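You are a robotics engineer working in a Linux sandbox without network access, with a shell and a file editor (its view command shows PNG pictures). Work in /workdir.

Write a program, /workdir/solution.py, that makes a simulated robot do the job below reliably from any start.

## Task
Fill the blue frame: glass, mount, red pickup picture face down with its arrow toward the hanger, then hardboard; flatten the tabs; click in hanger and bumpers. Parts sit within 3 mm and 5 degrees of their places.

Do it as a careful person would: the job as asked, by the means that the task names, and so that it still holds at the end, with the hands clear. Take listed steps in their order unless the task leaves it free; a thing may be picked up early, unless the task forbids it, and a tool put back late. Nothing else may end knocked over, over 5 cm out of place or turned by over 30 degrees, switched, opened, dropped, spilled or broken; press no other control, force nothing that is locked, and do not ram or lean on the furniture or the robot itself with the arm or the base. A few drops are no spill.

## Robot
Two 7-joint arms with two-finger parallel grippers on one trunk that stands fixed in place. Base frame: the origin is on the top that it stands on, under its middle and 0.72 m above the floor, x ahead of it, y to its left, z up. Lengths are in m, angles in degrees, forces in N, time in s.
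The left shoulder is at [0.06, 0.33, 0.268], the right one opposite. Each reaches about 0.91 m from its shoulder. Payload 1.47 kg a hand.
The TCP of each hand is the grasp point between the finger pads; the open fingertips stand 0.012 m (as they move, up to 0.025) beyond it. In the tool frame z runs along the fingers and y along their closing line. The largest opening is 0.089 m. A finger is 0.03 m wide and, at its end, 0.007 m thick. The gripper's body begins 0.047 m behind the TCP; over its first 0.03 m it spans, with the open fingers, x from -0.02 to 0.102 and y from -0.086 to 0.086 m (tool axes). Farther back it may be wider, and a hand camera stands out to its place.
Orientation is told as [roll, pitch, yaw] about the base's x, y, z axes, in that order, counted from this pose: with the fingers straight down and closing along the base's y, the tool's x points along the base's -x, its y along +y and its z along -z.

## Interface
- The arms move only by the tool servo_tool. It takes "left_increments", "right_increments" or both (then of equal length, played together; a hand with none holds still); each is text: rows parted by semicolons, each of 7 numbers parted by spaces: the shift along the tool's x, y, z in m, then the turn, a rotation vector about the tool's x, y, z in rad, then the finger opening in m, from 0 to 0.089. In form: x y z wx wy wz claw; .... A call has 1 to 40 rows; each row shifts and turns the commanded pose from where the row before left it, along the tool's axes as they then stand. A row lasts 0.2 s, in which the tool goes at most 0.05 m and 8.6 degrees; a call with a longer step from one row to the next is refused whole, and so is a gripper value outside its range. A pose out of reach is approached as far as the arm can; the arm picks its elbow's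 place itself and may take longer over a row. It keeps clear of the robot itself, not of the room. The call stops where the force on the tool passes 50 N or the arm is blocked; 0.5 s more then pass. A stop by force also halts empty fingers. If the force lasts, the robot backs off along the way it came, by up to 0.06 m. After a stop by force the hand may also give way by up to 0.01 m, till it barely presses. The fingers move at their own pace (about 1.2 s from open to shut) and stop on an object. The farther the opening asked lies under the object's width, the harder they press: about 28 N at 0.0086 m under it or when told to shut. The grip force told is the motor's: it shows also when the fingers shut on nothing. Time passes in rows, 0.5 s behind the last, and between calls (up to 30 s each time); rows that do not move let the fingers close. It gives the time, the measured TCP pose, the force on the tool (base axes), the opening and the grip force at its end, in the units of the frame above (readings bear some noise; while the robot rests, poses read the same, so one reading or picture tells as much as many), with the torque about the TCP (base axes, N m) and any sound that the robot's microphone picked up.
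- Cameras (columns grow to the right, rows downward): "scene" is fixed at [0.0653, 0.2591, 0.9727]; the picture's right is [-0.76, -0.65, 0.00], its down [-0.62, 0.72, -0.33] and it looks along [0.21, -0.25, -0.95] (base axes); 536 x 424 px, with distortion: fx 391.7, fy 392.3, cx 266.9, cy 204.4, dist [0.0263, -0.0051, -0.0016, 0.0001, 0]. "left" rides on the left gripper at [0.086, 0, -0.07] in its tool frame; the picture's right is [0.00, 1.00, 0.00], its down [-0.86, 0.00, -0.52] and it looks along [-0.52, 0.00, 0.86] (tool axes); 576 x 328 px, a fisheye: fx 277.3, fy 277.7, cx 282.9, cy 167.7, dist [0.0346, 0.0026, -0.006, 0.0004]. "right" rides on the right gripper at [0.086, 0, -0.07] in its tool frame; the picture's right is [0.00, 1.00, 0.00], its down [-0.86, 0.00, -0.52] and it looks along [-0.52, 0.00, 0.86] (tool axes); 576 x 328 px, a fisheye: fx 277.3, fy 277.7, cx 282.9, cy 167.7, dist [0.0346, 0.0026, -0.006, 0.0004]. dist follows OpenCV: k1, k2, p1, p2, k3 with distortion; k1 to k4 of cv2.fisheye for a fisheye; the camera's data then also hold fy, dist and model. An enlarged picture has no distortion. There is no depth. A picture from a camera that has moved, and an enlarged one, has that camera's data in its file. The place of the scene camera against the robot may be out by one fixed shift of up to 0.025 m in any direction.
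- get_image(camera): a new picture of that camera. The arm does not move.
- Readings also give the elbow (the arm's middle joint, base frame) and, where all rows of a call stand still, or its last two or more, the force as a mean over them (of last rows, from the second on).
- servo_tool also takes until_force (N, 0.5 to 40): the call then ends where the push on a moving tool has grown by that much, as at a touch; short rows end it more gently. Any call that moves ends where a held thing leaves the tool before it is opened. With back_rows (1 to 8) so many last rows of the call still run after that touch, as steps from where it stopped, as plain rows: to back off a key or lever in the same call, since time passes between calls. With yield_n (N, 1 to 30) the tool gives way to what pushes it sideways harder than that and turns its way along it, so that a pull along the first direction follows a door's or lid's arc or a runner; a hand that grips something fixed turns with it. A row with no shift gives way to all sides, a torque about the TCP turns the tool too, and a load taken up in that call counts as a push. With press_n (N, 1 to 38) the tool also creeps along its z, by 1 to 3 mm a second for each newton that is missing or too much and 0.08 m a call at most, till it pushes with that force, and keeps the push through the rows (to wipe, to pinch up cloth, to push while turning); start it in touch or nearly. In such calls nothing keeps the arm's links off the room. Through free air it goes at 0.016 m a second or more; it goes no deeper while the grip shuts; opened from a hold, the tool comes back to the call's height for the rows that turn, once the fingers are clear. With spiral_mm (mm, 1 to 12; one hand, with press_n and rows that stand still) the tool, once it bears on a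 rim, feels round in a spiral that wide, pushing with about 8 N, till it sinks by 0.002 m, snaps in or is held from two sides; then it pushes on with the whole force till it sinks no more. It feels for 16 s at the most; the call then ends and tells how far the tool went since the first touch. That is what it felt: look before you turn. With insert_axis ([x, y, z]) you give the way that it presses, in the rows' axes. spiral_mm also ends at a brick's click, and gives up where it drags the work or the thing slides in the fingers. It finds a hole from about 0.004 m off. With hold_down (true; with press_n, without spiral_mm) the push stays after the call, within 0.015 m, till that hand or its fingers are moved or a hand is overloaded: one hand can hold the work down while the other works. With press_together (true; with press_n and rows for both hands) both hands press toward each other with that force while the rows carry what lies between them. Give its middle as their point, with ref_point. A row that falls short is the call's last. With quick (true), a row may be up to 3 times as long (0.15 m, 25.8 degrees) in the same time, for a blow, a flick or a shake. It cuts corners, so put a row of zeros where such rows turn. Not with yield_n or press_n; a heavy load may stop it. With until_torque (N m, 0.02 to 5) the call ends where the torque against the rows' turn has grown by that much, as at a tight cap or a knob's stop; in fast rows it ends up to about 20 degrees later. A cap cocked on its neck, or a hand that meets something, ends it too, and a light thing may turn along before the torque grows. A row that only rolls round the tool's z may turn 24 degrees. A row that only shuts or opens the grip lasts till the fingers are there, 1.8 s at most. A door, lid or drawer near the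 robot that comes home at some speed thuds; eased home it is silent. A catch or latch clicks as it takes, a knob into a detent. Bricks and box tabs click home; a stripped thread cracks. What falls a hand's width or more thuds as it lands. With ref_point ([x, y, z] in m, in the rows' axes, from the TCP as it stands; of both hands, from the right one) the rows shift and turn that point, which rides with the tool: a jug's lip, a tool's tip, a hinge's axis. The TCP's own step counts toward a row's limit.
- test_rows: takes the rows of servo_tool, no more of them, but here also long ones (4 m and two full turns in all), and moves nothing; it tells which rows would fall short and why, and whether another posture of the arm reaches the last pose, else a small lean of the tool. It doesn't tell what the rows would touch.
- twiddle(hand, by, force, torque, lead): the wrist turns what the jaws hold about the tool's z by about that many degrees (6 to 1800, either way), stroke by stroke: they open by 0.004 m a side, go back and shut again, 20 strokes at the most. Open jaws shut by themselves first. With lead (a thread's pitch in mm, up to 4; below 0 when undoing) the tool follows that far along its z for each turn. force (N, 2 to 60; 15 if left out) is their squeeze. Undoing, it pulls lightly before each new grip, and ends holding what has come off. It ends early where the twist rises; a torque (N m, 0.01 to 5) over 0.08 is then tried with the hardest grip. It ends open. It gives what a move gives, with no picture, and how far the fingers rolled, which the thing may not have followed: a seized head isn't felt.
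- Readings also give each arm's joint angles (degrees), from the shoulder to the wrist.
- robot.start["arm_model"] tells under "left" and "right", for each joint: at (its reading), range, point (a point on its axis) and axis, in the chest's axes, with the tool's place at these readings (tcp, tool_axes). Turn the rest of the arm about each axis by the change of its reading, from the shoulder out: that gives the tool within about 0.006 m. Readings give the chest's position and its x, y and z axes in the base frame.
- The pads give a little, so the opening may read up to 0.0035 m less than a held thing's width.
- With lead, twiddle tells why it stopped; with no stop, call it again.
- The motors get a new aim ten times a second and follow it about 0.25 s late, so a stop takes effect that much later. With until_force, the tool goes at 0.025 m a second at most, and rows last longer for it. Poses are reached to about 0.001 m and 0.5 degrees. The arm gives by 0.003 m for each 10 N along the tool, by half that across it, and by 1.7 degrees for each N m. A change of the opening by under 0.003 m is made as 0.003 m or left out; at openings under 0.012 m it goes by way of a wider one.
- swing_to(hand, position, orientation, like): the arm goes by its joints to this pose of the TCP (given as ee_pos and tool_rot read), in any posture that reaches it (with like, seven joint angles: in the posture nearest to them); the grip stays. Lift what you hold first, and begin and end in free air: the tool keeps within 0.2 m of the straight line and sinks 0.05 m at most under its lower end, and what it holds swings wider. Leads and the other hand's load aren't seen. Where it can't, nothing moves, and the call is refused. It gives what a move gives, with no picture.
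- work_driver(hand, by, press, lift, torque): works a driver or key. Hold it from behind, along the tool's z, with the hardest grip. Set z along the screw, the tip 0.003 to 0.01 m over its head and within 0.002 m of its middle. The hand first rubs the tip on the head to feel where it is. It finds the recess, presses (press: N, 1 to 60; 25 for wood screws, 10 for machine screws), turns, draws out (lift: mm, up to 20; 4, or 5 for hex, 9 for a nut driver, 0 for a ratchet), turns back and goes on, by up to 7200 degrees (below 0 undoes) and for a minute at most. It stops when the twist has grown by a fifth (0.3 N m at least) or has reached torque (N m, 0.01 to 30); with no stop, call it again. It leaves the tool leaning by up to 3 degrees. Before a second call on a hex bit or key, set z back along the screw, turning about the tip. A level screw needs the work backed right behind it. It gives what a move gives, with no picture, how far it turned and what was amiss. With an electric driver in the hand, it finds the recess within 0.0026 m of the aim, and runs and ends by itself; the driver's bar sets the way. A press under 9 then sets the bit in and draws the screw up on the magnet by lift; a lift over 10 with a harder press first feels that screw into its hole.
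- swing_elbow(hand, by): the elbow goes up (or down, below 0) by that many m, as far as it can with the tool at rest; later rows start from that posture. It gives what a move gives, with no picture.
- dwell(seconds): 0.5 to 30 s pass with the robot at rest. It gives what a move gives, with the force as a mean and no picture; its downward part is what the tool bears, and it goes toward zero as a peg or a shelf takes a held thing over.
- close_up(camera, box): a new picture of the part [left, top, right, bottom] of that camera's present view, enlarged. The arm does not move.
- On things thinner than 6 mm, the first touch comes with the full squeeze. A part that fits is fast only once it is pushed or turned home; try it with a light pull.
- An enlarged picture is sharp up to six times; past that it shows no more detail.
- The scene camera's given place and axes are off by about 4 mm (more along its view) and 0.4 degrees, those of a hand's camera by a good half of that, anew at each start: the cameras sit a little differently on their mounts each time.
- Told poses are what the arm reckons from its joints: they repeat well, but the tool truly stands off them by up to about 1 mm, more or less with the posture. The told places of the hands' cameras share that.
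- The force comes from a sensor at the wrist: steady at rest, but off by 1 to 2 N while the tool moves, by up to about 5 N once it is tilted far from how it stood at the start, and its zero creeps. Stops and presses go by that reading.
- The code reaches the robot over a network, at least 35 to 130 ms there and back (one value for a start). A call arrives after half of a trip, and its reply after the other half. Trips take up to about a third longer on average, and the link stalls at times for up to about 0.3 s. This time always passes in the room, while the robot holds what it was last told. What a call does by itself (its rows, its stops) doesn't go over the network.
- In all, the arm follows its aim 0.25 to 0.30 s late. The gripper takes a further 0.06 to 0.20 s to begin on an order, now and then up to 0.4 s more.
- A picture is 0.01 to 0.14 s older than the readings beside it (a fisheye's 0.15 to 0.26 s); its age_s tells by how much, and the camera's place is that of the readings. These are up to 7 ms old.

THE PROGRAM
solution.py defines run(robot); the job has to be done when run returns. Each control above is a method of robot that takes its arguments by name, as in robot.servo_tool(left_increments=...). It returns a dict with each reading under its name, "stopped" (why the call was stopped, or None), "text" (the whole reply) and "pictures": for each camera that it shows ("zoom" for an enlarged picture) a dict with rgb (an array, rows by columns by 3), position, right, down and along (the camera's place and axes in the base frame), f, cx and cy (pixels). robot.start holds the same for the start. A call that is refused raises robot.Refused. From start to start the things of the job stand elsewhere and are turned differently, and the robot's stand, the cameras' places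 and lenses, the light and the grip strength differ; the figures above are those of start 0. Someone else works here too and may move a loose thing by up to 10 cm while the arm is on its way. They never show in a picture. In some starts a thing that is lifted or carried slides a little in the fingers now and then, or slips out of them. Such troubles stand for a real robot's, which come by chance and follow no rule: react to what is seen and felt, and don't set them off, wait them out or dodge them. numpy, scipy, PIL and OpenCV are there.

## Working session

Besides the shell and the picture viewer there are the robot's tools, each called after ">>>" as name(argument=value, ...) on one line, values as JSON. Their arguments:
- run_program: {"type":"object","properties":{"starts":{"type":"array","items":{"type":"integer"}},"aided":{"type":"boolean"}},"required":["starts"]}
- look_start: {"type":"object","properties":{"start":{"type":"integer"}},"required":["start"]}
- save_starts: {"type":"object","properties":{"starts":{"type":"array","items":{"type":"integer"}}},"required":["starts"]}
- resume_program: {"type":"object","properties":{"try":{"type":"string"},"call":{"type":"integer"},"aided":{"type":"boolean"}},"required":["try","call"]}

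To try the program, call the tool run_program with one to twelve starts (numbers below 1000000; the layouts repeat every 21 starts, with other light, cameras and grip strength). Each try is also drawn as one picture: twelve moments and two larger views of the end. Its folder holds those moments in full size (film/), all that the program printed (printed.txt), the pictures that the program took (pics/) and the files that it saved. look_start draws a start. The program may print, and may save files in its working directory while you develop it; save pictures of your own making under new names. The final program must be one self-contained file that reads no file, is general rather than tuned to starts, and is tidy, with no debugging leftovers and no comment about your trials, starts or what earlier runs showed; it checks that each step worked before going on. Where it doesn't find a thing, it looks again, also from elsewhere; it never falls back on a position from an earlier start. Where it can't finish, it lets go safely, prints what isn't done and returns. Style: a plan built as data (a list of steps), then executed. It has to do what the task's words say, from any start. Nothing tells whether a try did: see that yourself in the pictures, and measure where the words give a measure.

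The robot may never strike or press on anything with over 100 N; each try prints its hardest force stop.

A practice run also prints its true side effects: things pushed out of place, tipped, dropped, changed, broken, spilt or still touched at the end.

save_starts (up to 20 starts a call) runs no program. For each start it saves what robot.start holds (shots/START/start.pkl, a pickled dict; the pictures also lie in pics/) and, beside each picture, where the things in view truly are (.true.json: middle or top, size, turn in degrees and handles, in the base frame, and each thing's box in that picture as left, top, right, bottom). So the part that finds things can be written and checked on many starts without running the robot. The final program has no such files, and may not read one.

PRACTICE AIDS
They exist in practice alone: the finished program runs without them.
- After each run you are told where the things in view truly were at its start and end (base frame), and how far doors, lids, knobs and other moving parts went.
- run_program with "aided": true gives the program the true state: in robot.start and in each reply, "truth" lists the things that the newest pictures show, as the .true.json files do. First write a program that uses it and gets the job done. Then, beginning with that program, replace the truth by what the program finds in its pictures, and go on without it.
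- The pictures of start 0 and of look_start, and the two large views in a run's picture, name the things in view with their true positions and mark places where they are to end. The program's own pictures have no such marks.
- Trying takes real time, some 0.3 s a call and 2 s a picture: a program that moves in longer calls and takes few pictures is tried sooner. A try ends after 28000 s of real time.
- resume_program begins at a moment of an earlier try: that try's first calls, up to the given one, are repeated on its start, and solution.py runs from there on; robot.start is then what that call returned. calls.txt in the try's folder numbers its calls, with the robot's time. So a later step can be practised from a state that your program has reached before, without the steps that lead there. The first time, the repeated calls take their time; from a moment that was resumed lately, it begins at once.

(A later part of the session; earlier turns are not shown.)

```bash
cd /workdir; ls w; wc -l w/*.py; cat w/core.py
```

```text
a1.py
a2.py
a3.py
a4.py
a5.py
a6.py
ana1.py
ana2.py
ana3.py
ana4.py
arm.py
arm0.py
base.py
build.py
c1.py
c2.py
cal.pkl
core.py
dev.py
e1.py
e10.py
e11.py
e12.py
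e2.py
e3.py
e4.py
e5.py
e6.py
e7.py
e8.py
e9.py
job.py
kin.py
lg.sh
m0.png
m1.png
m2.png
m3.png
main_dev.py
mock.py
mont.py
mont2.py
off.py
pk.py
see.py
t.png
t1.py
t2.png
tile.py
x1.py
x2.py
    17 w/a1.py
    12 w/a2.py
    11 w/a3.py
    12 w/a4.py
    17 w/a5.py
    13 w/a6.py
    23 w/ana1.py
    21 w/ana2.py
    37 w/ana3.py
    22 w/ana4.py
   318 w/arm.py
    85 w/arm0.py
    45 w/base.py
    10 w/build.py
    31 w/c1.py
    12 w/c2.py
   241 w/core.py
    47 w/dev.py
    23 w/e1.py
    24 w/e10.py
    47 w/e11.py
    34 w/e12.py
    23 w/e2.py
    24 w/e3.py
    24 w/e4.py
    17 w/e5.py
    41 w/e6.py
    13 w/e7.py
    18 w/e8.py
    17 w/e9.py
   291 w/job.py
    19 w/kin.py
    23 w/main_dev.py
    48 w/mock.py
    21 w/mont.py
    17 w/mont2.py
    33 w/off.py
    16 w/pk.py
   332 w/see.py
     9 w/t1.py
    12 w/tile.py
    11 w/x1.py
     9 w/x2.py
  2120 total
import itertools
import math
import time

import cv2
import numpy as np
from scipy.ndimage import gaussian_filter1d, maximum_filter1d
from scipy.optimize import least_squares
from scipy.spatial.distance import cdist
from scipy.spatial.transform import Rotation

# --------------------------------------------------------------------------- poses
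X, Y, Z = np.eye(3)
TOOL_DOWN = np.diag([-1.0, 1.0, -1.0])


class Trouble(Exception):
    """A step did not work."""


def unit(v):
    return np.asarray(v, float) / np.linalg.norm(v)


def wrap(degrees):
    return (degrees + 180.0) % 360.0 - 180.0


def azimuth(v):
    return math.degrees(math.atan2(v[1], v[0]))


def heading(degrees):
    return np.array([math.cos(math.radians(degrees)), math.sin(math.radians(degrees)), 0.0])


def spin(vector):
    """The rotation matrix of a rotation vector."""
    return cv2.Rodrigues(np.asarray(vector, float))[0]


def turn(axis, degrees):
    return spin(np.asarray(axis, float) * math.radians(degrees))


def rotvec(rotation):
    return Rotation.from_matrix(rotation).as_rotvec()


def pose(place=(0, 0, 0), rotation=np.eye(3)):
    result = np.eye(4)
    result[:3, :3], result[:3, 3] = rotation, place
    return result


def nudge(six):
    return pose(six[:3], spin(six[3:6]))


def inverse(a):
    return pose(-a[:3, :3].T @ a[:3, 3], a[:3, :3].T)


def apply(a, points):
    return np.asarray(points, float) @ a[:3, :3].T + a[:3, 3]


def shifted(a, by):
    return pose(a[:3, 3] + by, a[:3, :3])


def at_height(a, z):
    return pose([a[0, 3], a[1, 3], z], a[:3, :3])


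def turned(a, axis, degrees, about):
    rotation = turn(axis, degrees)
    return pose(about + rotation @ (a[:3, 3] - about), rotation @ a[:3, :3])


def basis(y, z):
    """The rotation with these y and z axes."""
    return np.array([np.cross(y, z), y, z]).T


def placed(rotation, local, place):
    """The pose with this rotation that puts its own point `local` at `place`."""
    return pose(np.asarray(place, float) - rotation @ np.asarray(local, float), rotation)


def downward(yaw, pitch=0.0, roll=0.0):
    """Fingers down, the camera looking toward `yaw`; a positive pitch steepens its view."""
    return turn(Z, yaw) @ turn(Y, pitch) @ turn(X, roll) @ TOOL_DOWN


def gap(a, b):
    """Distance and angle (degrees) between two poses."""
    return np.linalg.norm(a[:3, 3] - b[:3, 3]), math.degrees(np.linalg.norm(rotvec(a[:3, :3].T @ b[:3, :3])))


def between(a, b, step, degrees):
    """Even steps from pose a (left out) to pose b."""
    distance, angle = gap(a, b)
    count = max(1, math.ceil(distance / step - 1e-6), math.ceil(angle / degrees - 1e-6))
    whole = rotvec(a[:3, :3].T @ b[:3, :3])
    return [pose(a[:3, 3] + (b[:3, 3] - a[:3, 3]) * s, a[:3, :3] @ spin(whole * s))
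            for s in np.arange(1, count + 1) / count]


# --------------------------------------------------------------------------- pictures
CAMERA_MOUNT = pose([0.086, 0.0, -0.07], turn(Y, -31.2) @ turn(Z, 90))


class View:
    """A picture with the camera that took it."""

    def __init__(self, picture, correction=np.eye(4)):
        self.rgb = np.asarray(picture["rgb"])
        axes = np.array([picture["right"], picture["down"], picture["along"]], float).T
        self.told = pose(picture["position"], Rotation.from_matrix(axes).as_matrix())
        self.camera = self.told @ correction
        self.lens = np.array([[picture["f"], 0, picture["cx"]],
                              [0, picture.get("fy", picture["f"]), picture["cy"]], [0, 0, 1.0]])
        self.model = picture.get("model")
        self.dist = np.array(picture["dist"], float) if self.model else None
        self.free = np.ones(self.rgb.shape[:2], np.uint8)

    @property
    def eye(self):
        return self.camera[:3, 3]

    def project(self, points, camera=None):
        points = np.asarray(points, float)
        local = apply(inverse(self.camera if camera is None else camera), points.reshape(-1, 3))
        flat = local[:, :2] / np.maximum(local[:, 2:], 1e-4)
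        radius = np.maximum(np.linalg.norm(flat, axis=1, keepdims=True), 1e-9)
        if self.model == "fisheye":
            angle = np.arctan(radius)
            flat = flat / radius * angle * np.polyval([*self.dist[::-1], 1], angle ** 2)
        elif self.model:
            flat = flat * np.polyval([self.dist[1], self.dist[0], 1], np.minimum(radius, 1.5) ** 2)
        return (flat * np.diag(self.lens)[:2] + self.lens[:2, 2]).reshape(points.shape[:-1] + (2,))

    def ray(self, pixels):
        pixels = np.asarray(pixels, float)
        flat = pixels.reshape(-1, 1, 2)
        if self.model == "fisheye":
            flat = cv2.fisheye.undistortPoints(flat, self.lens, self.dist)
        else:
            flat = cv2.undistortPoints(flat, self.lens, self.dist)
        rays = np.c_[flat.reshape(-1, 2), np.ones(len(flat))] @ self.camera[:3, :3].T
        return (rays / np.linalg.norm(rays, axis=1, keepdims=True)).reshape(pixels.shape[:-1] + (3,))

    def on_plane(self, pixels, point, normal=Z):
        rays = self.ray(pixels)
        return self.eye + rays * (((point - self.eye) @ normal) / (rays @ normal))[..., None]

    def leave_out(self, balls):
        """Marks what lies behind these balls (x, y, z, radius) as unseen."""
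        for ball in balls:
            middle, radius = self.project(ball[:3]), 1.3 * ball[3] * self.scale(ball[:3])
            if 0 < radius < 400 and np.abs(middle).max() < 2000:
                cv2.circle(self.free, middle.astype(int).tolist(), int(radius), 0, -1)
        return self

    def inside(self, pixels, margin=2):
        bounded = np.clip(pixels, margin, np.array(self.free.shape[::-1]) - 1 - margin)
        return np.all(bounded == pixels, axis=-1) & (self.free[bounded[..., 1].astype(int), bounded[..., 0].astype(int)] > 0)

    def sample(self, pixels):
        """Colours at a two-dimensional array of pixels."""
        pixels = np.asarray(pixels, np.float32)
        return cv2.remap(self.rgb.astype(np.float32), pixels[..., 0], pixels[..., 1], cv2.INTER_LINEAR,
                         borderMode=cv2.BORDER_REPLICATE)

    def scale(self, point):
        """Pixels to the metre at a point."""
        return self.lens[0, 0] / apply(inverse(self.camera), point)[2]


# --------------------------------------------------------------------------- kinematics
class Chain:
    """One arm's kinematics, from the robot's own model."""

    def __init__(self, model, chest):
        self.zero = np.array(model["at"], float)
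        self.limits = np.array(model["range"], float)
        self.points = apply(chest, model["point"])
        self.axes = np.array([unit(a) for a in model["axis"]]) @ chest[:3, :3].T
        self.tool = chest @ pose(model["tcp"], Rotation.from_matrix(np.array(model["tool_axes"]).T).as_matrix())

    def forward(self, joints):
        """The tool's pose, and a point on each joint's axis with that axis."""
        rotation, shift, points, axes = np.eye(3), np.zeros(3), [], []
        for point, axis, angle in zip(self.points, self.axes, np.radians(joints - self.zero)):
            points.append(rotation @ point + shift)
            axes.append(rotation @ axis)
            rotation = rotation @ spin(axis * angle)
            shift = points[-1] - rotation @ point
        return pose(shift, rotation) @ self.tool, np.array(points), np.array(axes)

    def solve(self, joints, target, rounds, free=np.ones(7)):
        """The least change of the free joints that reaches the target, or None."""
        joints = np.array(joints, float)
        for _ in range(rounds):
            tool, points, axes = self.forward(joints)
            error = np.r_[target[:3, 3] - tool[:3, 3], 0.3 * rotvec(target[:3, :3] @ tool[:3, :3].T)]
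            if np.linalg.norm(error) < 5e-4:
                return joints
            jacobian = np.vstack([np.cross(axes, tool[:3, 3] - points).T, 0.3 * axes.T]) * free
            change = jacobian.T @ np.linalg.solve(jacobian @ jacobian.T + 1e-5 * np.eye(6), error)
            joints += np.degrees(change) * min(1.0, 0.6 / np.abs(change).max())
        return None

    def room(self, joints):
        """Degrees left to the nearest joint limit."""
        return min((joints - self.limits[:, 0]).min(), (self.limits[:, 1] - joints).min())

    def follow(self, joints, path):
        """The postures that the servo takes along a path of poses, or None where it would fall short."""
        postures, here = [], self.forward(joints)[0]
        for target in path:
            for here in between(here, target, 0.025, 10.0):
                before, joints = joints, self.solve(joints, here, 6)
                if joints is None or self.room(joints) < 3 or np.abs(joints - before).max() > 35:
                    return None
                postures.append(joints)
        return postures

    def postures(self, target):
        """Elbow-up postures that reach a pose."""
        found = []
        wrist = apply(target, [0, 0, -0.25]) - self.points[0]
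        for swivel in (0, 20, -20):
            seed = np.array([azimuth(wrist) * self.axes[0][2] - 0.8 * swivel, -10, swivel, 125, 0, 70, 0.0])
            tool = self.forward(seed)[0]
            seed[6] = np.degrees(rotvec(target[:3, :3] @ tool[:3, :3].T) @ self.forward(seed)[2][6])
            joints = self.solve(seed, target, 30, np.array([1, 1, 0, 1, 1, 1, 1.0]))
            if joints is not None and self.room(wrap(joints)) > 4:
                found.append(wrap(joints))
        return found
```

```bash
cd /workdir; cat w/see.py
```

```text
# --------------------------------------------------------------------------- shapes and their edges
class Shape:
    """Upright convex prisms, each (outline, low, high), with points along their edges."""

    def __init__(self, spacing, *prisms):
        self.solids, rows = [], []
        for outline, low, high in prisms:
            following = np.roll(outline, -1, axis=0)
            sides = [unit([b[1] - a[1], a[0] - b[0], 0]) for a, b in zip(outline, following)]
            self.solids.append((np.array([*sides, Z, -Z]), np.r_[np.sum(np.array(sides)[:, :2] * outline, 1), high, -low]))
            for k, (a, b) in enumerate(zip(outline, following)):
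                for start, end, neighbour, sharp in (((*a, high), (*b, high), Z, True), ((*a, low), (*b, low), -Z, True),
                                                     ((*a, low), (*a, high), sides[k - 1], len(outline) == 4)):
                    run = np.subtract(end, start)
                    count = math.ceil(np.linalg.norm(run) / spacing)
                    rows += [[*(start + run * (i + 0.5) / count), *(run / count), *sides[k], *neighbour, sharp]
                             for i in range(count)]
        self.points, self.runs, self.face, self.neighbour, self.sharp = np.hsplit(np.array(rows), [3, 6, 9, 12])

    def hides(self, points, eye):
        hidden = np.zeros(len(points), bool)
        for normals, offsets in self.solids:
            slope = (eye - points) @ normals.T + 1e-12
            cross = (offsets - 5e-5 - points @ normals.T) / slope
            hidden |= np.where(slope < 0, cross, 0).max(1) < np.where(slope > 0, cross, 1).min(1)
        return hidden

    def edges(self, at, view, blockers=()):
        """The edge points that show in a view, and the piece of edge that each stands for."""
        eye = apply(inverse(at), view.eye)
        one, two = (np.sum(normals * (eye - self.points), 1) > 0 for normals in (self.face, self.neighbour))
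        shown = (one ^ two) | (one & two & (self.sharp[:, 0] > 0))
        shown[shown] = ~self.hides(self.points[shown], eye)
        points, runs = apply(at, self.points[shown]), self.runs[shown] @ at[:3, :3].T
        keep = view.inside(view.project(points), 4)
        for shape, place in blockers:
            keep &= ~shape.hides(apply(inverse(place), points), apply(inverse(place), view.eye))
        return points[keep], runs[keep]


def slab(length, width, low, high, middle=(0, 0)):
    return np.array([[-1, -1], [1, -1], [1, 1], [-1, 1]]) * [length / 2, width / 2] + middle, low, high


def rod(radius, low, high, x=0.0, sides=32):
    return np.array([heading(360 * k / sides)[:2] * radius + [x, 0] for k in range(sides)]), low, high


def edge_profiles(view, pixels, along, reach):
    """How clearly an edge (0 to 1) runs along `along`, at half pixels up to `reach` across it."""
    across = along[:, ::-1] * [1, -1]
    grid = pixels[:, None] + across[:, None] * np.arange(-reach, reach + 0.1, 0.5)[:, None]
    colours = np.mean([view.sample(grid + along[:, None] * side) for side in (-2, -1, 0, 1, 2)], axis=0)
    change = np.linalg.norm(gaussian_filter1d(np.log(colours + 20), 1.6, axis=1, order=1), axis=2)
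    return change / (maximum_filter1d(change, 9, axis=1) + 0.012)


def fit(shape, views, start, leeway, axes=None, blockers=()):
    """Moves a shape till its edges lie on edges in the views; gives its pose and the share that does.

    `leeway` holds the likely shifts (m) and turns (degrees) about the given axes."""
    axes = pose(start[:3, 3]) if axes is None else axes
    twists = np.diag(np.r_[leeway[:3], np.radians(leeway[3:])])[np.array(leeway) > 0]
    size, chance = len(twists), np.random.default_rng(0)

    def moved(amounts):
        return axes @ nudge(amounts @ twists) @ inverse(axes) @ start
    amounts, share = np.zeros(size), 0.0
    for spread in (1.0, 0.3, 0.08):
        at, seen = moved(amounts), []
        for view in views:
            points, runs = shape.edges(at, view, blockers)
            if len(points) < 4:
                continue
            pixels = view.project(points)
            along = view.project(points + runs / 2) - view.project(points - runs / 2)
            length = np.linalg.norm(along, axis=1) + 1e-9
            along /= length[:, None]
            shifts = [view.project(apply(moved(amounts + 0.01 * one) @ inverse(at), points)) - pixels for one in np.eye(size)]
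            seen.append((view, pixels, along, length / view.scale(at[:3, 3]), 100 * np.sum(shifts * (along[:, ::-1] * [1, -1]), 2)))
        if not seen:
            return start, 0.0
        slopes, weights = np.hstack([s[4] for s in seen]), np.hstack([s[3] for s in seen])
        reach = int(min(120, 6 + 2.5 * spread * np.linalg.norm(slopes, axis=0).max()))
        table = np.vstack([edge_profiles(*s[:3], reach) for s in seen])
        middle, scatter = np.zeros(size), np.eye(size) * spread
        for _ in range(12):
            blur = np.median(np.linalg.norm(scatter @ slopes, axis=0)) * 0.35
            soft = maximum_filter1d(table, 1 + 2 * int(blur), axis=1)
            tries = middle + chance.standard_normal((150 * size, size)) @ scatter
            columns = np.clip(np.rint(2 * (tries @ slopes + reach)).astype(int), 0, table.shape[1] - 1)
            shares = soft[np.arange(len(table)), columns] @ weights / weights.sum()
            order = np.argsort(0.004 * np.sum((amounts + tries) ** 2, 1) - shares)[:15 * size]
            middle, share = tries[order].mean(0), shares[order[0]]
            scatter = np.linalg.cholesky(np.atleast_2d(np.cov(tries[order].T)) * 1.3 + 1e-8 * np.eye(size)).T
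        amounts = amounts + middle
    return moved(amounts), share


def flattened(view, plane, half, pitch):
    """The view laid onto the x-y plane of a pose (rows along y), and which of it is in the picture."""
    x, y = np.meshgrid(*(np.arange(-round(h / pitch), round(h / pitch) + 1) * pitch for h in half))
    points = apply(plane, np.dstack([x, y, 0 * x]))
    pixels = view.project(points)
    ahead = apply(inverse(view.camera), points)
    return view.sample(pixels), view.inside(pixels) & (ahead[..., 2] > 0.3 * np.linalg.norm(ahead, axis=2)), points


def blueness(colours):
    return (colours[..., 2] - colours[..., 0]) / (colours[..., 2] + colours[..., 0] + 25)


# --------------------------------------------------------------------------- the frame
# The frame's pose has its origin in the middle of its upper side and its y toward the hanger.
FRAME_HALF = np.array([0.113, 0.088])
RECESS_HALF = np.array([0.0915, 0.0665])
RECESS_DEPTH = 0.0095
FRAME_HEIGHT = 0.02
HOLES = np.array([[0.101, 0.076, 0], [-0.101, 0.076, 0], [-0.101, -0.076, 0], [0.101, -0.076, 0],
                  [0.016, 0.077, 0], [-0.016, 0.077, 0]])
HOLE_RADII = [0.00245] * 4 + [0.00205] * 2
FRAME = Shape(0.006, slab(*2 * FRAME_HALF - 0.001, -0.017, -0.0003), slab(*2 * RECESS_HALF + 0.001, 0, 0))
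# A tab's pose has its origin on the hinge and its y toward the recess.
TABS = [pose([x, y, -0.001], turn(Z, yaw)) for x, y, yaw in (
    (0.05, 0.0665, 180), (-0.05, 0.0665, 180), (-0.0915, 0, -90), (-0.05, -0.0665, 0), (0.05, -0.0665, 0), (0.0915, 0, 90))]
TAB = Shape(0.001, slab(0.007, 0.0125, 0, 0.0005, (0, 0.00675)))
BENCH = pose([0.27, 0, 0])


def spot_frame(views, around=BENCH, half=(0.35, 0.6)):
    """The frame's rough pose, either way round, from the ring of blue that it makes; or None."""
    votes, count = 0, 0
    for view in views:
        colours, seen, points = flattened(view, pose([*around[:2, 3], FRAME_HEIGHT]), half, 0.002)
        votes, count = votes + seen * (blueness(colours) > 0.19), count + seen
    blue = (votes / np.maximum(count, 1)).astype(np.float32)
    grid = np.dstack(np.meshgrid(*[np.arange(-80, 81) * 0.002] * 2))
    best = (0.3, None)
    for yaw in range(0, 180, 2):
        outside = (np.abs(grid @ turn(Z, yaw)[:2, :2]) - FRAME_HALF).max(2)
        ring, beside = (outside < 0) & (outside > -0.026), (np.abs(outside + 0.013) < 0.035) & (np.abs(outside + 0.013) > 0.017)
        match = cv2.filter2D(blue, -1, ring / ring.sum() - beside / beside.sum(), borderType=cv2.BORDER_CONSTANT)
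        if match.max() > best[0]:
            best = match.max(), pose(points.reshape(-1, 3)[match.argmax()], turn(Z, yaw))
    return best[1]


def disc(inner, outer):
    """A kernel that covers a ring with these radii in pixels."""
    steps = np.arange(-math.ceil(outer), math.ceil(outer) + 1)
    radius = np.hypot(*np.meshgrid(steps, steps))
    return ((radius >= inner) & (radius <= outer)).astype(np.uint8)


def averaged(image, kernel):
    return cv2.filter2D(image, -1, kernel / kernel.sum())


def find_hole(view, frame, number):
    """The pixel in the middle of one of the frame's holes, or None."""
    pitch = 0.00025
    colours, seen, points = flattened(view, frame @ pose(HOLES[number]), (0.009, 0.009), pitch)
    radius, shade = HOLE_RADII[number] / pitch, cv2.GaussianBlur(colours[..., 2], (0, 0), 2)
    ring = disc(radius + 7, radius + 10)
    wood = cv2.erode((seen & (blueness(cv2.GaussianBlur(colours, (0, 0), 2)) > 0.12)) * shade, ring, borderValue=0)
    contrast = 1 - averaged(shade, disc(0, 0.7 * radius)) / (wood + 1e-3)
    if contrast.max() < 0.2:
        return None
    row, column = np.unravel_index(contrast.argmax(), contrast.shape)
    near = np.hypot(*(np.indices(shade.shape) - np.array([row, column])[:, None, None])) < radius + 7
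    rim, dark = averaged(shade, ring)[row, column], shade[near].min()
    weight = np.clip(((rim - shade) / (rim - dark) - 0.3) / 0.4, 0, 1) * near
    if not 0.5 < weight.sum() / (math.pi * radius ** 2) < 1.7:
        return None
    return view.project(np.tensordot(weight, points, 2) / weight.sum())


def find_holes(view, frame):
    """The pixels of the open holes by their numbers."""
    found = {number: find_hole(view, frame, number) for number in range(len(HOLES))}
    return {number: pixel for number, pixel in found.items() if pixel is not None}


def fit_frame(view, guess, blockers=()):
    """The frame's pose near a guess, from its edges and open holes; or None."""
    frame, share = fit(FRAME, [view], guess, (0.006, 0.006, 0, 0, 0, 2), blockers=blockers)
    if share < 0.42:
        return None
    holes = find_holes(view, frame)
    if len(holes) >= 3:
        seen = apply(inverse(frame), view.on_plane(list(holes.values()), frame[:3, 3], frame[:3, 2]))
        known = HOLES[list(holes)]
        yaw = np.angle(np.vdot((known - known.mean(0)) @ [1, 1j, 0], (seen - seen.mean(0)) @ [1, 1j, 0]), deg=True)
        change = placed(turn(Z, yaw), known.mean(0), seen.mean(0))
        if np.abs(apply(change, known) - seen).max() < 0.001:
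            return frame @ change
    return frame


def calibrate(sightings, frame):
    """From (view, holes) pairs: the frame's pose, the correction of the camera's mount and whether all fits."""
    doubt = np.r_[[0.02, 0.02, 0.0005, 0.01, 0.01, 0.2], [0.003] * 3, [0.005] * 3, np.tile([0.0004] * 3 + [0.0007] * 3, len(sightings))]
    frame = at_height(frame, FRAME_HEIGHT)

    def misfit(x):
        at, errors = frame @ nudge(x[:6]), []
        for (view, holes), sag in zip(sightings, x[12:].reshape(-1, 6)):
            pixels = view.project(apply(at, HOLES[list(holes)]), view.told @ nudge(x[6:12] + sag))
            errors.append((pixels - list(holes.values())) / view.scale(frame[:3, 3]))
        return np.vstack(errors).ravel()
    best = least_squares(lambda x: np.r_[misfit(x) / 0.0001, x / doubt], 0 * doubt, x_scale=doubt).x
    return frame @ nudge(best[:6]), nudge(best[6:12]), np.abs(best / doubt)[6:].max() < 4 and np.abs(misfit(best)).max() < 0.001


# --------------------------------------------------------------------------- the sheets
# A sheet's pose has its origin in the middle of its upper edge, its x along that edge and its z up.
SHEET_LENGTH, SHEET_WIDTH = 0.18, 0.13
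RACK_TOP = 0.134
THICKNESS = {"glass": 0.002, "mount": 0.0016, "picture": 0.0012, "hardboard": 0.003}
ARROW = np.array([[0, 45], [17, 15], [5.5, 15], [5.5, -28], [-5.5, -28], [-5.5, 15], [-17, 15]]) / 1000
SHEET = Shape(0.005, slab(SHEET_LENGTH, 0.002, -SHEET_WIDTH, 0))


def spot_sheets(views):
    """Rough poses of the four upright sheets, from the upper edges on which the views agree; or None."""
    fields, count = [], 0
    for view in views:
        colours, seen, points = flattened(view, shifted(BENCH, Z * RACK_TOP), (0.3, 0.55), 0.001)
        down, across = np.gradient(np.log(cv2.GaussianBlur(colours, (0, 0), 0.8) + 20), axis=(0, 1))
        field = cv2.GaussianBlur(np.dstack([np.sum(down ** 2 - across ** 2, 2), -2 * np.sum(down * across, 2)]), (0, 0), 1.5)
        field = field / (np.linalg.norm(field, axis=2, keepdims=True) + 0.001)
        fields.append(np.where(seen[..., None], field, np.nan)[::2, ::2])
        count = count + seen[::2, ::2]
    points, grid = points[::2, ::2], np.dstack(np.meshgrid(*[np.arange(-46, 47) * 0.002] * 2))
    best = (0.25, None)
    for yaw in range(0, 180, 2):
        agreed = np.where(count > 1, np.fmin.reduce(np.array(fields) @ heading(2 * yaw)[:2]), 0).clip(0).astype(np.float32)
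        line = averaged(agreed, np.clip(1 - np.abs(grid @ heading(yaw + 90)[:2]) / 0.002, 0, 1)
                        * (np.abs(grid @ heading(yaw)[:2]) < SHEET_LENGTH / 2))
        found = []
        for _ in THICKNESS:
            found.append((line.max(), pose(points.reshape(-1, 3)[line.argmax()], turn(Z, yaw))))
            line[np.abs((points - found[-1][1][:3, 3]) @ heading(yaw + 90)) < 0.015] = 0
            line[np.linalg.norm(points - found[0][1][:3, 3], axis=2) > 0.16] = 0
        if np.mean([score for score, _ in found]) > best[0]:
            best = np.mean([score for score, _ in found]), [at for _, at in found]
    return best[1]


def edge_colour(views, sheet):
    """The colour of a sheet's upper edge."""
    edge = apply(sheet, np.outer(np.linspace(-0.08, 0.08, 40), X))
    return np.median(np.vstack([view.sample(view.project(edge)[None])[0][view.inside(view.project(edge))] for view in views]), 0)


def arrow_match(view, sheet):
    """How well the face of a sheet shows an arrow toward its upper edge, and toward its lower edge."""
    pitch = 0.001
    colours = flattened(view, sheet @ pose([0, 0, -SHEET_WIDTH / 2], basis(Z, Y)), (0.036, 0.054), pitch)[0]
    shade = np.log(colours.sum(2) + 20)
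    shade -= np.median(shade, axis=1, keepdims=True)
    arrow = cv2.fillPoly(np.zeros((97, 61), np.float32), [np.rint(ARROW / pitch + [30, 48]).astype(np.int32)], -1.0)
    return [cv2.matchTemplate(shade, way, cv2.TM_CCOEFF_NORMED).max() for way in (arrow, arrow[::-1].copy())]


# --------------------------------------------------------------------------- hanger and bumpers
# Their poses have the origin where they bear on the frame, z away from the pegs and x along the hanger.
PART_TOP, PEG = 0.009, 0.006
PARTS = {"bumper": Shape(0.0012, rod(0.007, 0, PART_TOP), rod(0.0023, -PEG, 0, sides=12)),
         "hanger": Shape(0.0015, slab(0.044, 0.012, 0.006, PART_TOP), slab(0.012, 0.012, 0, 0.006, (0.016, 0)),
                         slab(0.012, 0.012, 0, 0.006, (-0.016, 0)), rod(0.0018, -PEG, 0, 0.016, 12), rod(0.0018, -PEG, 0, -0.016, 12))}


def part_colour(kind, colours):
    """A measure in which white plastic or brass stands out from the bench."""
    red, green, blue = np.moveaxis(colours + 8, -1, 0)
    if kind == "bumper":
        return np.log(np.minimum(red, blue) + 20) - 0.7 * np.abs(np.log(red / blue))
    return np.log(np.minimum(red, 1.35 * green) / blue).clip(0.55)


def spot_parts(kind, views, around=BENCH, half=(0.3, 0.55)):
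    """Places where such a part may lie, the likeliest first."""
    maps = []
    for view in views:
        colours, seen, points = flattened(view, pose([*around[:2, 3], 0.009]), half, 0.001)
        measure = cv2.GaussianBlur(part_colour(kind, colours), (0, 0), 1.0)
        size = 6 if kind == "bumper" else 16
        raised = cv2.morphologyEx(measure, cv2.MORPH_TOPHAT, disc(0, 13))
        blob = cv2.GaussianBlur(raised, (0, 0), 0.6 * size) - averaged(raised, disc(2 * size, 2 * size + 4))
        maps.append(np.where(cv2.erode(seen.astype(np.uint8), disc(0, size)) > 0, blob, np.inf))
    maps = np.sort(maps, axis=0)
    count = np.isfinite(maps).sum(0)
    score = np.where(count >= min(2, len(views)), np.take_along_axis(maps, (count // 3)[None], 0)[0], 0)
    peaks = (score == cv2.dilate(score, disc(0, 2 * size))) & (score > 0.01)
    order = np.argsort(-score[peaks])
    return list(zip(points[peaks][order], score[peaks][order]))


def evidence(shape, views, at, blockers=()):
    """The length of the shape's edges (m a view) that the views bear out, less that which they belie."""
    total = 0.0
    for view in views:
        points, runs = shape.edges(at, view, blockers)
        if len(points):
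            along = view.project(points + runs / 2) - view.project(points - runs / 2)
            length = np.linalg.norm(along, axis=1) + 1e-9
            clarity = edge_profiles(view, view.project(points), along / length[:, None], 8)[:, 13:20].max(1)
            total += (clarity - 0.35) @ length / view.scale(at[:3, 3])
    return total / len(views)


def find_part(kind, views, near):
    """The pose in which a part rests near a place, or None."""
    spots = spot_parts(kind, views, pose(near), (0.04, 0.04))
    if not spots:
        return None
    spot = min(spots, key=lambda spot: np.linalg.norm(spot[0][:2] - near[:2]) / spot[1] ** 2)[0]
    side = 0.007 if kind == "bumper" else 0.006
    ends = range(0, 180, 20) if kind == "hanger" else [0]
    rests = [(0, PEG, ends), (180, PART_TOP, ends), (90, side, range(0, 360, 20 if kind == "hanger" else 45))]
    found = []
    for roll, height, yaws in rests:
        for yaw in yaws:
            rotation = turn(Z, yaw) @ turn(X, roll)
            start = at_height(placed(rotation, [0, 0, 0.004], spot), height + 0.002)
            turning = 0 if len(yaws) == 1 else yaws[1] / 2
            at, share = fit(PARTS[kind], views, start, (0.005, 0.005, 0.003, 0, 0, turning))
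            found.append((evidence(PARTS[kind], views, at), share, roll, at))
    return sorted(found, key=lambda f: -f[0])
```

```bash
cd /workdir; cat w/arm.py
```

```text
# --------------------------------------------------------------------------- bulk
OPEN = 0.088
CLUTTER = 0.04
ROBOT_BODY = [(pose([0.0, 0.0, 0.05]), np.array([0.05, 0.05, 0.05])),
              (pose([0.0, 0.0, 0.5]), np.array([0.03, 0.03, 0.5]))]
COVERS = {"bumper": np.array([[0, 0, 0.003, 0.009]]),
          "hanger": np.array([[x, 0, 0.002, 0.009] for x in (-0.016, 0, 0.016)]),
          **dict.fromkeys(THICKNESS, np.array([[x, 0, z, 0.004] for x in np.linspace(-0.09, 0.09, 9)
                                               for z in np.linspace(-0.13, 0, 7)]))}


def fingertip(opening):
    """How far the fingertips stand beyond the TCP."""
    return 0.0115 + 0.055 * (math.sqrt(1 - (opening / 0.11 - 0.148) ** 2) - 0.75)


def fingers(opening):
    """The fingers as a shape in the tool's frame."""
    return Shape(0.01, *(slab(0.03, 0.012, -0.05, fingertip(opening), (0, side * (opening / 2 + 0.006))) for side in (1, -1)))


def mirrored(balls):
    return np.vstack([balls, np.array(balls) * [1, -1, 1, 1]])


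def finger_balls(opening):
    """Balls (x, y, z, radius) in the tool's frame that cover the fingers."""
    tip, side = fingertip(opening), opening / 2
    return mirrored([(x, side + 0.0035, tip - 0.0035, 0.0035) for x in (-0.0115, -0.004, 0.004, 0.0115)] +
                    [(x, side + 0.007, tip - back, 0.008) for x in (-0.007, 0.007) for back in (0.014, 0.027, 0.04)] +
                    [(0, side + 0.018, tip - 0.058, 0.019)])


def hand_balls(opening):
    """Balls that cover the gripper's body and its camera."""
    return np.vstack([mirrored([(0, 0.035 + 0.35 * opening, -0.065, 0.02), (0, 0.025, -0.1, 0.038)]),
                      [(0, 0, -0.145, 0.045), (0.086, 0, -0.07, 0.02), (0.052, 0, -0.085, 0.015)]])


def moved_balls(a, balls):
    return np.c_[apply(a, balls[:, :3]), balls[:, 3]]


def ball_row(start, end, radius, count):
    return np.c_[np.linspace(start, end, count), np.full(count, radius)]


def ball_gap(some, others):
    return (cdist(some[:, :3], others[:, :3]) - some[:, 3:] - others[:, 3]).min()


def box_gap(balls, boxes):
    """The least gap between the balls and the boxes (pose, half size)."""
    gaps = [np.linalg.norm(np.maximum(np.abs((balls[:, :3] - at[:3, 3]) @ at[:3, :3]) - half, 0), axis=1) - balls[:, 3]
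            for at, half in boxes]
    return np.min(gaps) if gaps else 1.0


# --------------------------------------------------------------------------- arms
class Arm:
    """One arm with its hand and camera."""

    def __init__(self, cell, side):
        self.cell, self.robot, self.side = cell, cell.robot, side
        start = self.robot.start
        self.chain = Chain(start["arm_model"][side], pose(start["chest position"], np.array(start["chest axes"]).T))
        self.shoulder = self.chain.points[0]
        self.sign = np.sign(self.shoulder[1])
        self.rest = pose([0.43, 1.15 * self.shoulder[1], 0.33], downward(180))
        self.aim = self.tool
        self.opening = min(OPEN, self.width)
        self.correction = np.eye(4)
        self.holds, self.held = None, None

    # ---- readings
    def reading(self, name):
        return np.array(self.cell.readings[f"{self.side}_{name}"], float)

    @property
    def tool(self):
        angles = Rotation.from_euler("xyz", self.reading("tool_rot"), degrees=True)
        return pose(self.reading("ee_pos"), angles.as_matrix() @ TOOL_DOWN)

    @property
    def joints(self):
        return self.reading("joint angles")

    @property
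    def width(self):
        return float(self.reading("grip_width"))

    @property
    def force(self):
        return self.reading("contact_force")

    @property
    def load(self):
        """Balls in the tool's frame that cover what the hand holds."""
        return moved_balls(self.held, COVERS[self.holds]) if self.holds else np.zeros((0, 4))

    @property
    def other(self):
        return self.cell.right if self is self.cell.left else self.cell.left

    # ---- planning
    def bulk(self, joints, opening):
        """Balls that cover the upper arm, the arm from the elbow to the hand, and the fingers."""
        tool, points, axes = self.chain.forward(joints)
        along = unit(axes[4] * (axes[4] @ (points[4] - points[3])))
        upper = np.vstack([ball_row(points[0], points[2], 0.07, 5), [[*points[0], 0.095]]])
        lower = np.vstack([[[*points[3], 0.09], [*points[4], 0.07]],
                           ball_row(points[4] - 0.32 * along, points[4] - 0.07 * along, 0.065, 5),
                           ball_row(apply(tool, [0, 0, -0.25]), apply(tool, [0, 0, -0.19]), 0.052, 2),
                           moved_balls(tool, hand_balls(opening))])
        return upper, lower, moved_balls(tool, finger_balls(opening))

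    def clear_of(self, opening, spare=(), load=True, other=None, margin=0.004, floor=-1.0):
        """A test of postures: is the arm off the bench, the robot and all things but the spared ones?"""
        boxes = [box for name, box in self.cell.things.items() if name not in spare]
        partner = np.vstack(self.other.bulk(*(other or (self.other.joints, self.other.opening)))[:2])
        load = self.load if load else self.load[:0]

        def clear(joints):
            upper, lower, tips = self.bulk(joints, opening)
            tips = np.vstack([tips, moved_balls(self.chain.forward(joints)[0], load)])
            links, outer = np.vstack([upper, lower]), np.vstack([lower, tips])
            sideways = (np.abs(links[:, 1]) + links[:, 3] > 0.58) & (links[:, 2] - links[:, 3] < 0.42)
            return ((lower[:, 2] - lower[:, 3]).min() > CLUTTER and (tips[:, 2] - tips[:, 3]).min() > floor
                    and not sideways.any() and box_gap(links, boxes) > 0.004 + margin and box_gap(tips, boxes) > margin
                    and box_gap(np.vstack([upper, outer]), ROBOT_BODY) > 0.006 and ball_gap(outer, self.cell.bases) > 0.006
                    and ball_gap(outer[2:], upper[-1:]) > 0 and ball_gap(np.vstack([upper, outer]), partner) > margin)
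        return clear

    def can_follow(self, joints, path, clear):
        postures = self.chain.follow(joints, path)
        return postures is not None and all(map(clear, postures))

    def posture_for(self, path, clear):
        """A posture at the path's first pose from which the servo can follow it in the clear, or None."""
        for joints in self.chain.postures(path[0]):
            if clear(joints) and self.can_follow(joints, path[1:], clear):
                return joints
        return None

    def route(self, target, joints):
        """Poses to rise to, to swing to (with its posture) and to come down to, or None."""
        here = self.aim
        near, far = self.clear_of(self.opening, margin=0.0), self.clear_of(self.opening, margin=0.012, floor=CLUTTER)

        def ways_up(start, posture):
            yield start, posture
            for lift in (0.04, 0.1, 0.18, 0.28):
                for way in (Z, unit(Z - start[:3, 2] + 0.8 * heading(azimuth(start[:3, 3] - self.shoulder)))):
                    postures = self.chain.follow(posture, [shifted(start, way * lift)])
                    if postures and all(map(near, postures[1:])):
                        yield shifted(start, way * lift), postures[-1]
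                        break
        ends = [[(at, q) for at, q in ways_up(*end) if far(q)] for end in ((here, self.joints), (target, joints))]
        pairs = sorted(itertools.product(*ends), key=lambda pair: pair[0][0][2, 3] + pair[1][0][2, 3])
        for (out, first), (over, last) in pairs:
            count = 3 + int(np.abs(last - first).max() / 4)
            if all(map(far, np.linspace(first, last, count))):
                return out, over, last
        return None

    # ---- moving
    def rows(self, path):
        text, here = [], self.aim
        for there in path:
            step = inverse(here) @ there
            text.append(" ".join(f"{v:.6f}" for v in (*step[:3, 3], *rotvec(step[:3, :3]), self.opening)))
            here = there
        return {f"{self.side}_increments": "; ".join(text)}

    def steps(self, targets, step, degrees=7.5):
        path = [self.aim]
        for target in targets:
            path += between(path[-1], target, step, degrees)
        return path[1:]

    def play(self, path, **options):
        """Runs a row to each pose; gives why the servo stopped, or None."""
        for first in range(0, len(path), 40):
            rows = path[first:first + 40]
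            stopped = self.cell.note(self.robot.servo_tool(**self.rows(rows), **options))
            self.aim = self.tool if stopped else rows[-1]
            if stopped:
                return stopped
        return None

    def move(self, *targets, step=0.035):
        """Moves through free air."""
        stopped = self.play(self.steps(targets, step))
        distance, angle = gap(self.tool, self.aim)
        if stopped or distance > 0.005 or angle > 2.5:
            self.aim = self.tool
            raise Trouble(f"the {self.side} hand did not get through: {stopped or 'it fell short'}")

    def settle(self, target, local):
        """Moves to a pose, and on sideways till the readings put a point of the tool where that pose has it."""
        self.move(target, step=0.015)
        for _ in range(5):
            error = (apply(target, local) - apply(self.tool, local)) * [1, 1, 0]
            if np.linalg.norm(error) < 0.0004:
                break
            self.move(shifted(self.aim, 0.8 * error))

    def feel(self, *targets, force=3.0, step=0.002):
        """Moves slowly till something is touched; tells whether it was."""
        stopped = self.play(self.steps(targets, step), until_force=force)
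        if stopped and "as much as was asked" not in stopped:
            raise Trouble(f"the {self.side} hand was stopped: {stopped}")
        return bool(stopped)

    def back_off(self, by):
        """Leaves a contact, in which the commanded pose may lie deeper than the tool."""
        self.play(self.steps([shifted(self.aim, by)], 0.012))
        if gap(self.tool, self.aim)[0] > 0.0015:
            self.aim = self.tool

    def grip(self, opening):
        if opening != self.opening:
            self.opening = opening
            self.play([self.aim])

    def reaches(self, *targets):
        return "fall short" not in self.robot.test_rows(**self.rows(self.steps(targets, 0.02)[:40]))["text"]

    def swing(self, target, joints):
        angles = Rotation.from_matrix(target[:3, :3] @ TOOL_DOWN.T).as_euler("xyz", degrees=True)
        try:
            stopped = self.cell.note(self.robot.swing_to(hand=self.side, position=target[:3, 3].tolist(),
                                                         orientation=angles.tolist(), like=joints.tolist()))
        except self.robot.Refused:
            return False
        self.aim = self.tool if stopped else target
        if stopped:
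            raise Trouble(f"the {self.side} arm was stopped: {stopped}")
        return True

    def travel(self, target, joints):
        """Goes to a pose in a given posture by a free way; tells whether there was one."""
        route = self.route(target, joints)
        if route is None:
            return False
        out, over, posture = route
        if out is not self.aim:
            self.move(out)
        if not self.swing(over, posture):
            return False
        if over is not target:
            if not self.reaches(target):
                return False
            self.move(target)
        return True

    def approach(self, options, plan, clear):
        """Goes to the start of the path that `plan` makes of the first workable option; gives that option."""
        for option in options:
            path = plan(option)
            joints = self.posture_for(path, clear)
            if joints is not None and self.travel(path[0], joints) and (len(path) == 1 or self.reaches(*path[1:])):
                return option
        raise Trouble(f"the {self.side} hand finds no free way")

    def park(self):
        if gap(self.aim, self.rest)[0] > 0.01:
            self.approach((0, 0.05, 0.1), lambda lift: [shifted(self.rest, Z * lift)], self.clear_of(self.opening))

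    # ---- looking
    def wide(self):
        time.sleep(0.25)
        return View(self.robot.get_image(camera=self.side)["pictures"][self.side], self.correction)

    def zoom(self, point, radius):
        """An enlarged picture of a ball around a point."""
        lens = self.cell.lenses[self.side]
        camera = self.tool @ CAMERA_MOUNT @ self.correction
        middle = lens.project(point, camera)
        half = np.clip(lens.lens[0, 0] * math.atan2(radius, np.linalg.norm(point - camera[:3, 3])), 28, 160)
        middle = np.clip(middle, half, np.array(lens.rgb.shape[1::-1]) - half)
        box = [int(round(v)) for v in (*(middle - half), *(middle + half))]
        time.sleep(0.25)
        return View(self.robot.close_up(camera=self.side, box=box)["pictures"]["zoom"], self.correction)

    def look(self, point, radius, distance, angles, aside=0.0):
        """Pictures a place from the first of the (yaw, pitch) that the arm can take."""
        sight = apply(CAMERA_MOUNT, np.array([aside, -0.14, 0.99]) * distance)
        screens = np.vstack([self.cell.bases, *self.other.bulk(self.other.joints, self.other.opening)[:2]])

        def open_sight(at):
            line = ball_row(point, apply(at, CAMERA_MOUNT[:3, 3]), 0.008, 20)[2:]
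            return ball_gap(line, screens) > 0 and box_gap(line, ROBOT_BODY) > 0
        self.approach(filter(open_sight, (placed(downward(*angle), sight, point) for angle in angles)), lambda at: [at],
                      self.clear_of(self.opening, margin=0.012, floor=CLUTTER))
        return self.zoom(point, radius).leave_out(moved_balls(self.tool, finger_balls(self.opening)))


class Cell:
    """The robot and what is known of the things around it."""

    def __init__(self, robot):
        self.robot, self.readings = robot, robot.start
        self.things = {}
        self.clicks = 0
        self.left, self.right = self.arms = Arm(self, "left"), Arm(self, "right")
        self.bases = np.vstack([ball_row(arm.shoulder * [1, 1, 0], arm.shoulder, 0.062, 10) for arm in self.arms])
        self.lenses = {side: View(robot.start["pictures"][side]) for side in ("left", "right")}

    def note(self, reply):
        self.readings = reply
        self.clicks += any(sound in str(reply.get("heard", "")) for sound in ("snap", "click"))
        return reply["stopped"]

    def nearest_first(self, point):
        return sorted(self.arms, key=lambda arm: np.linalg.norm(point - arm.shoulder))
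```

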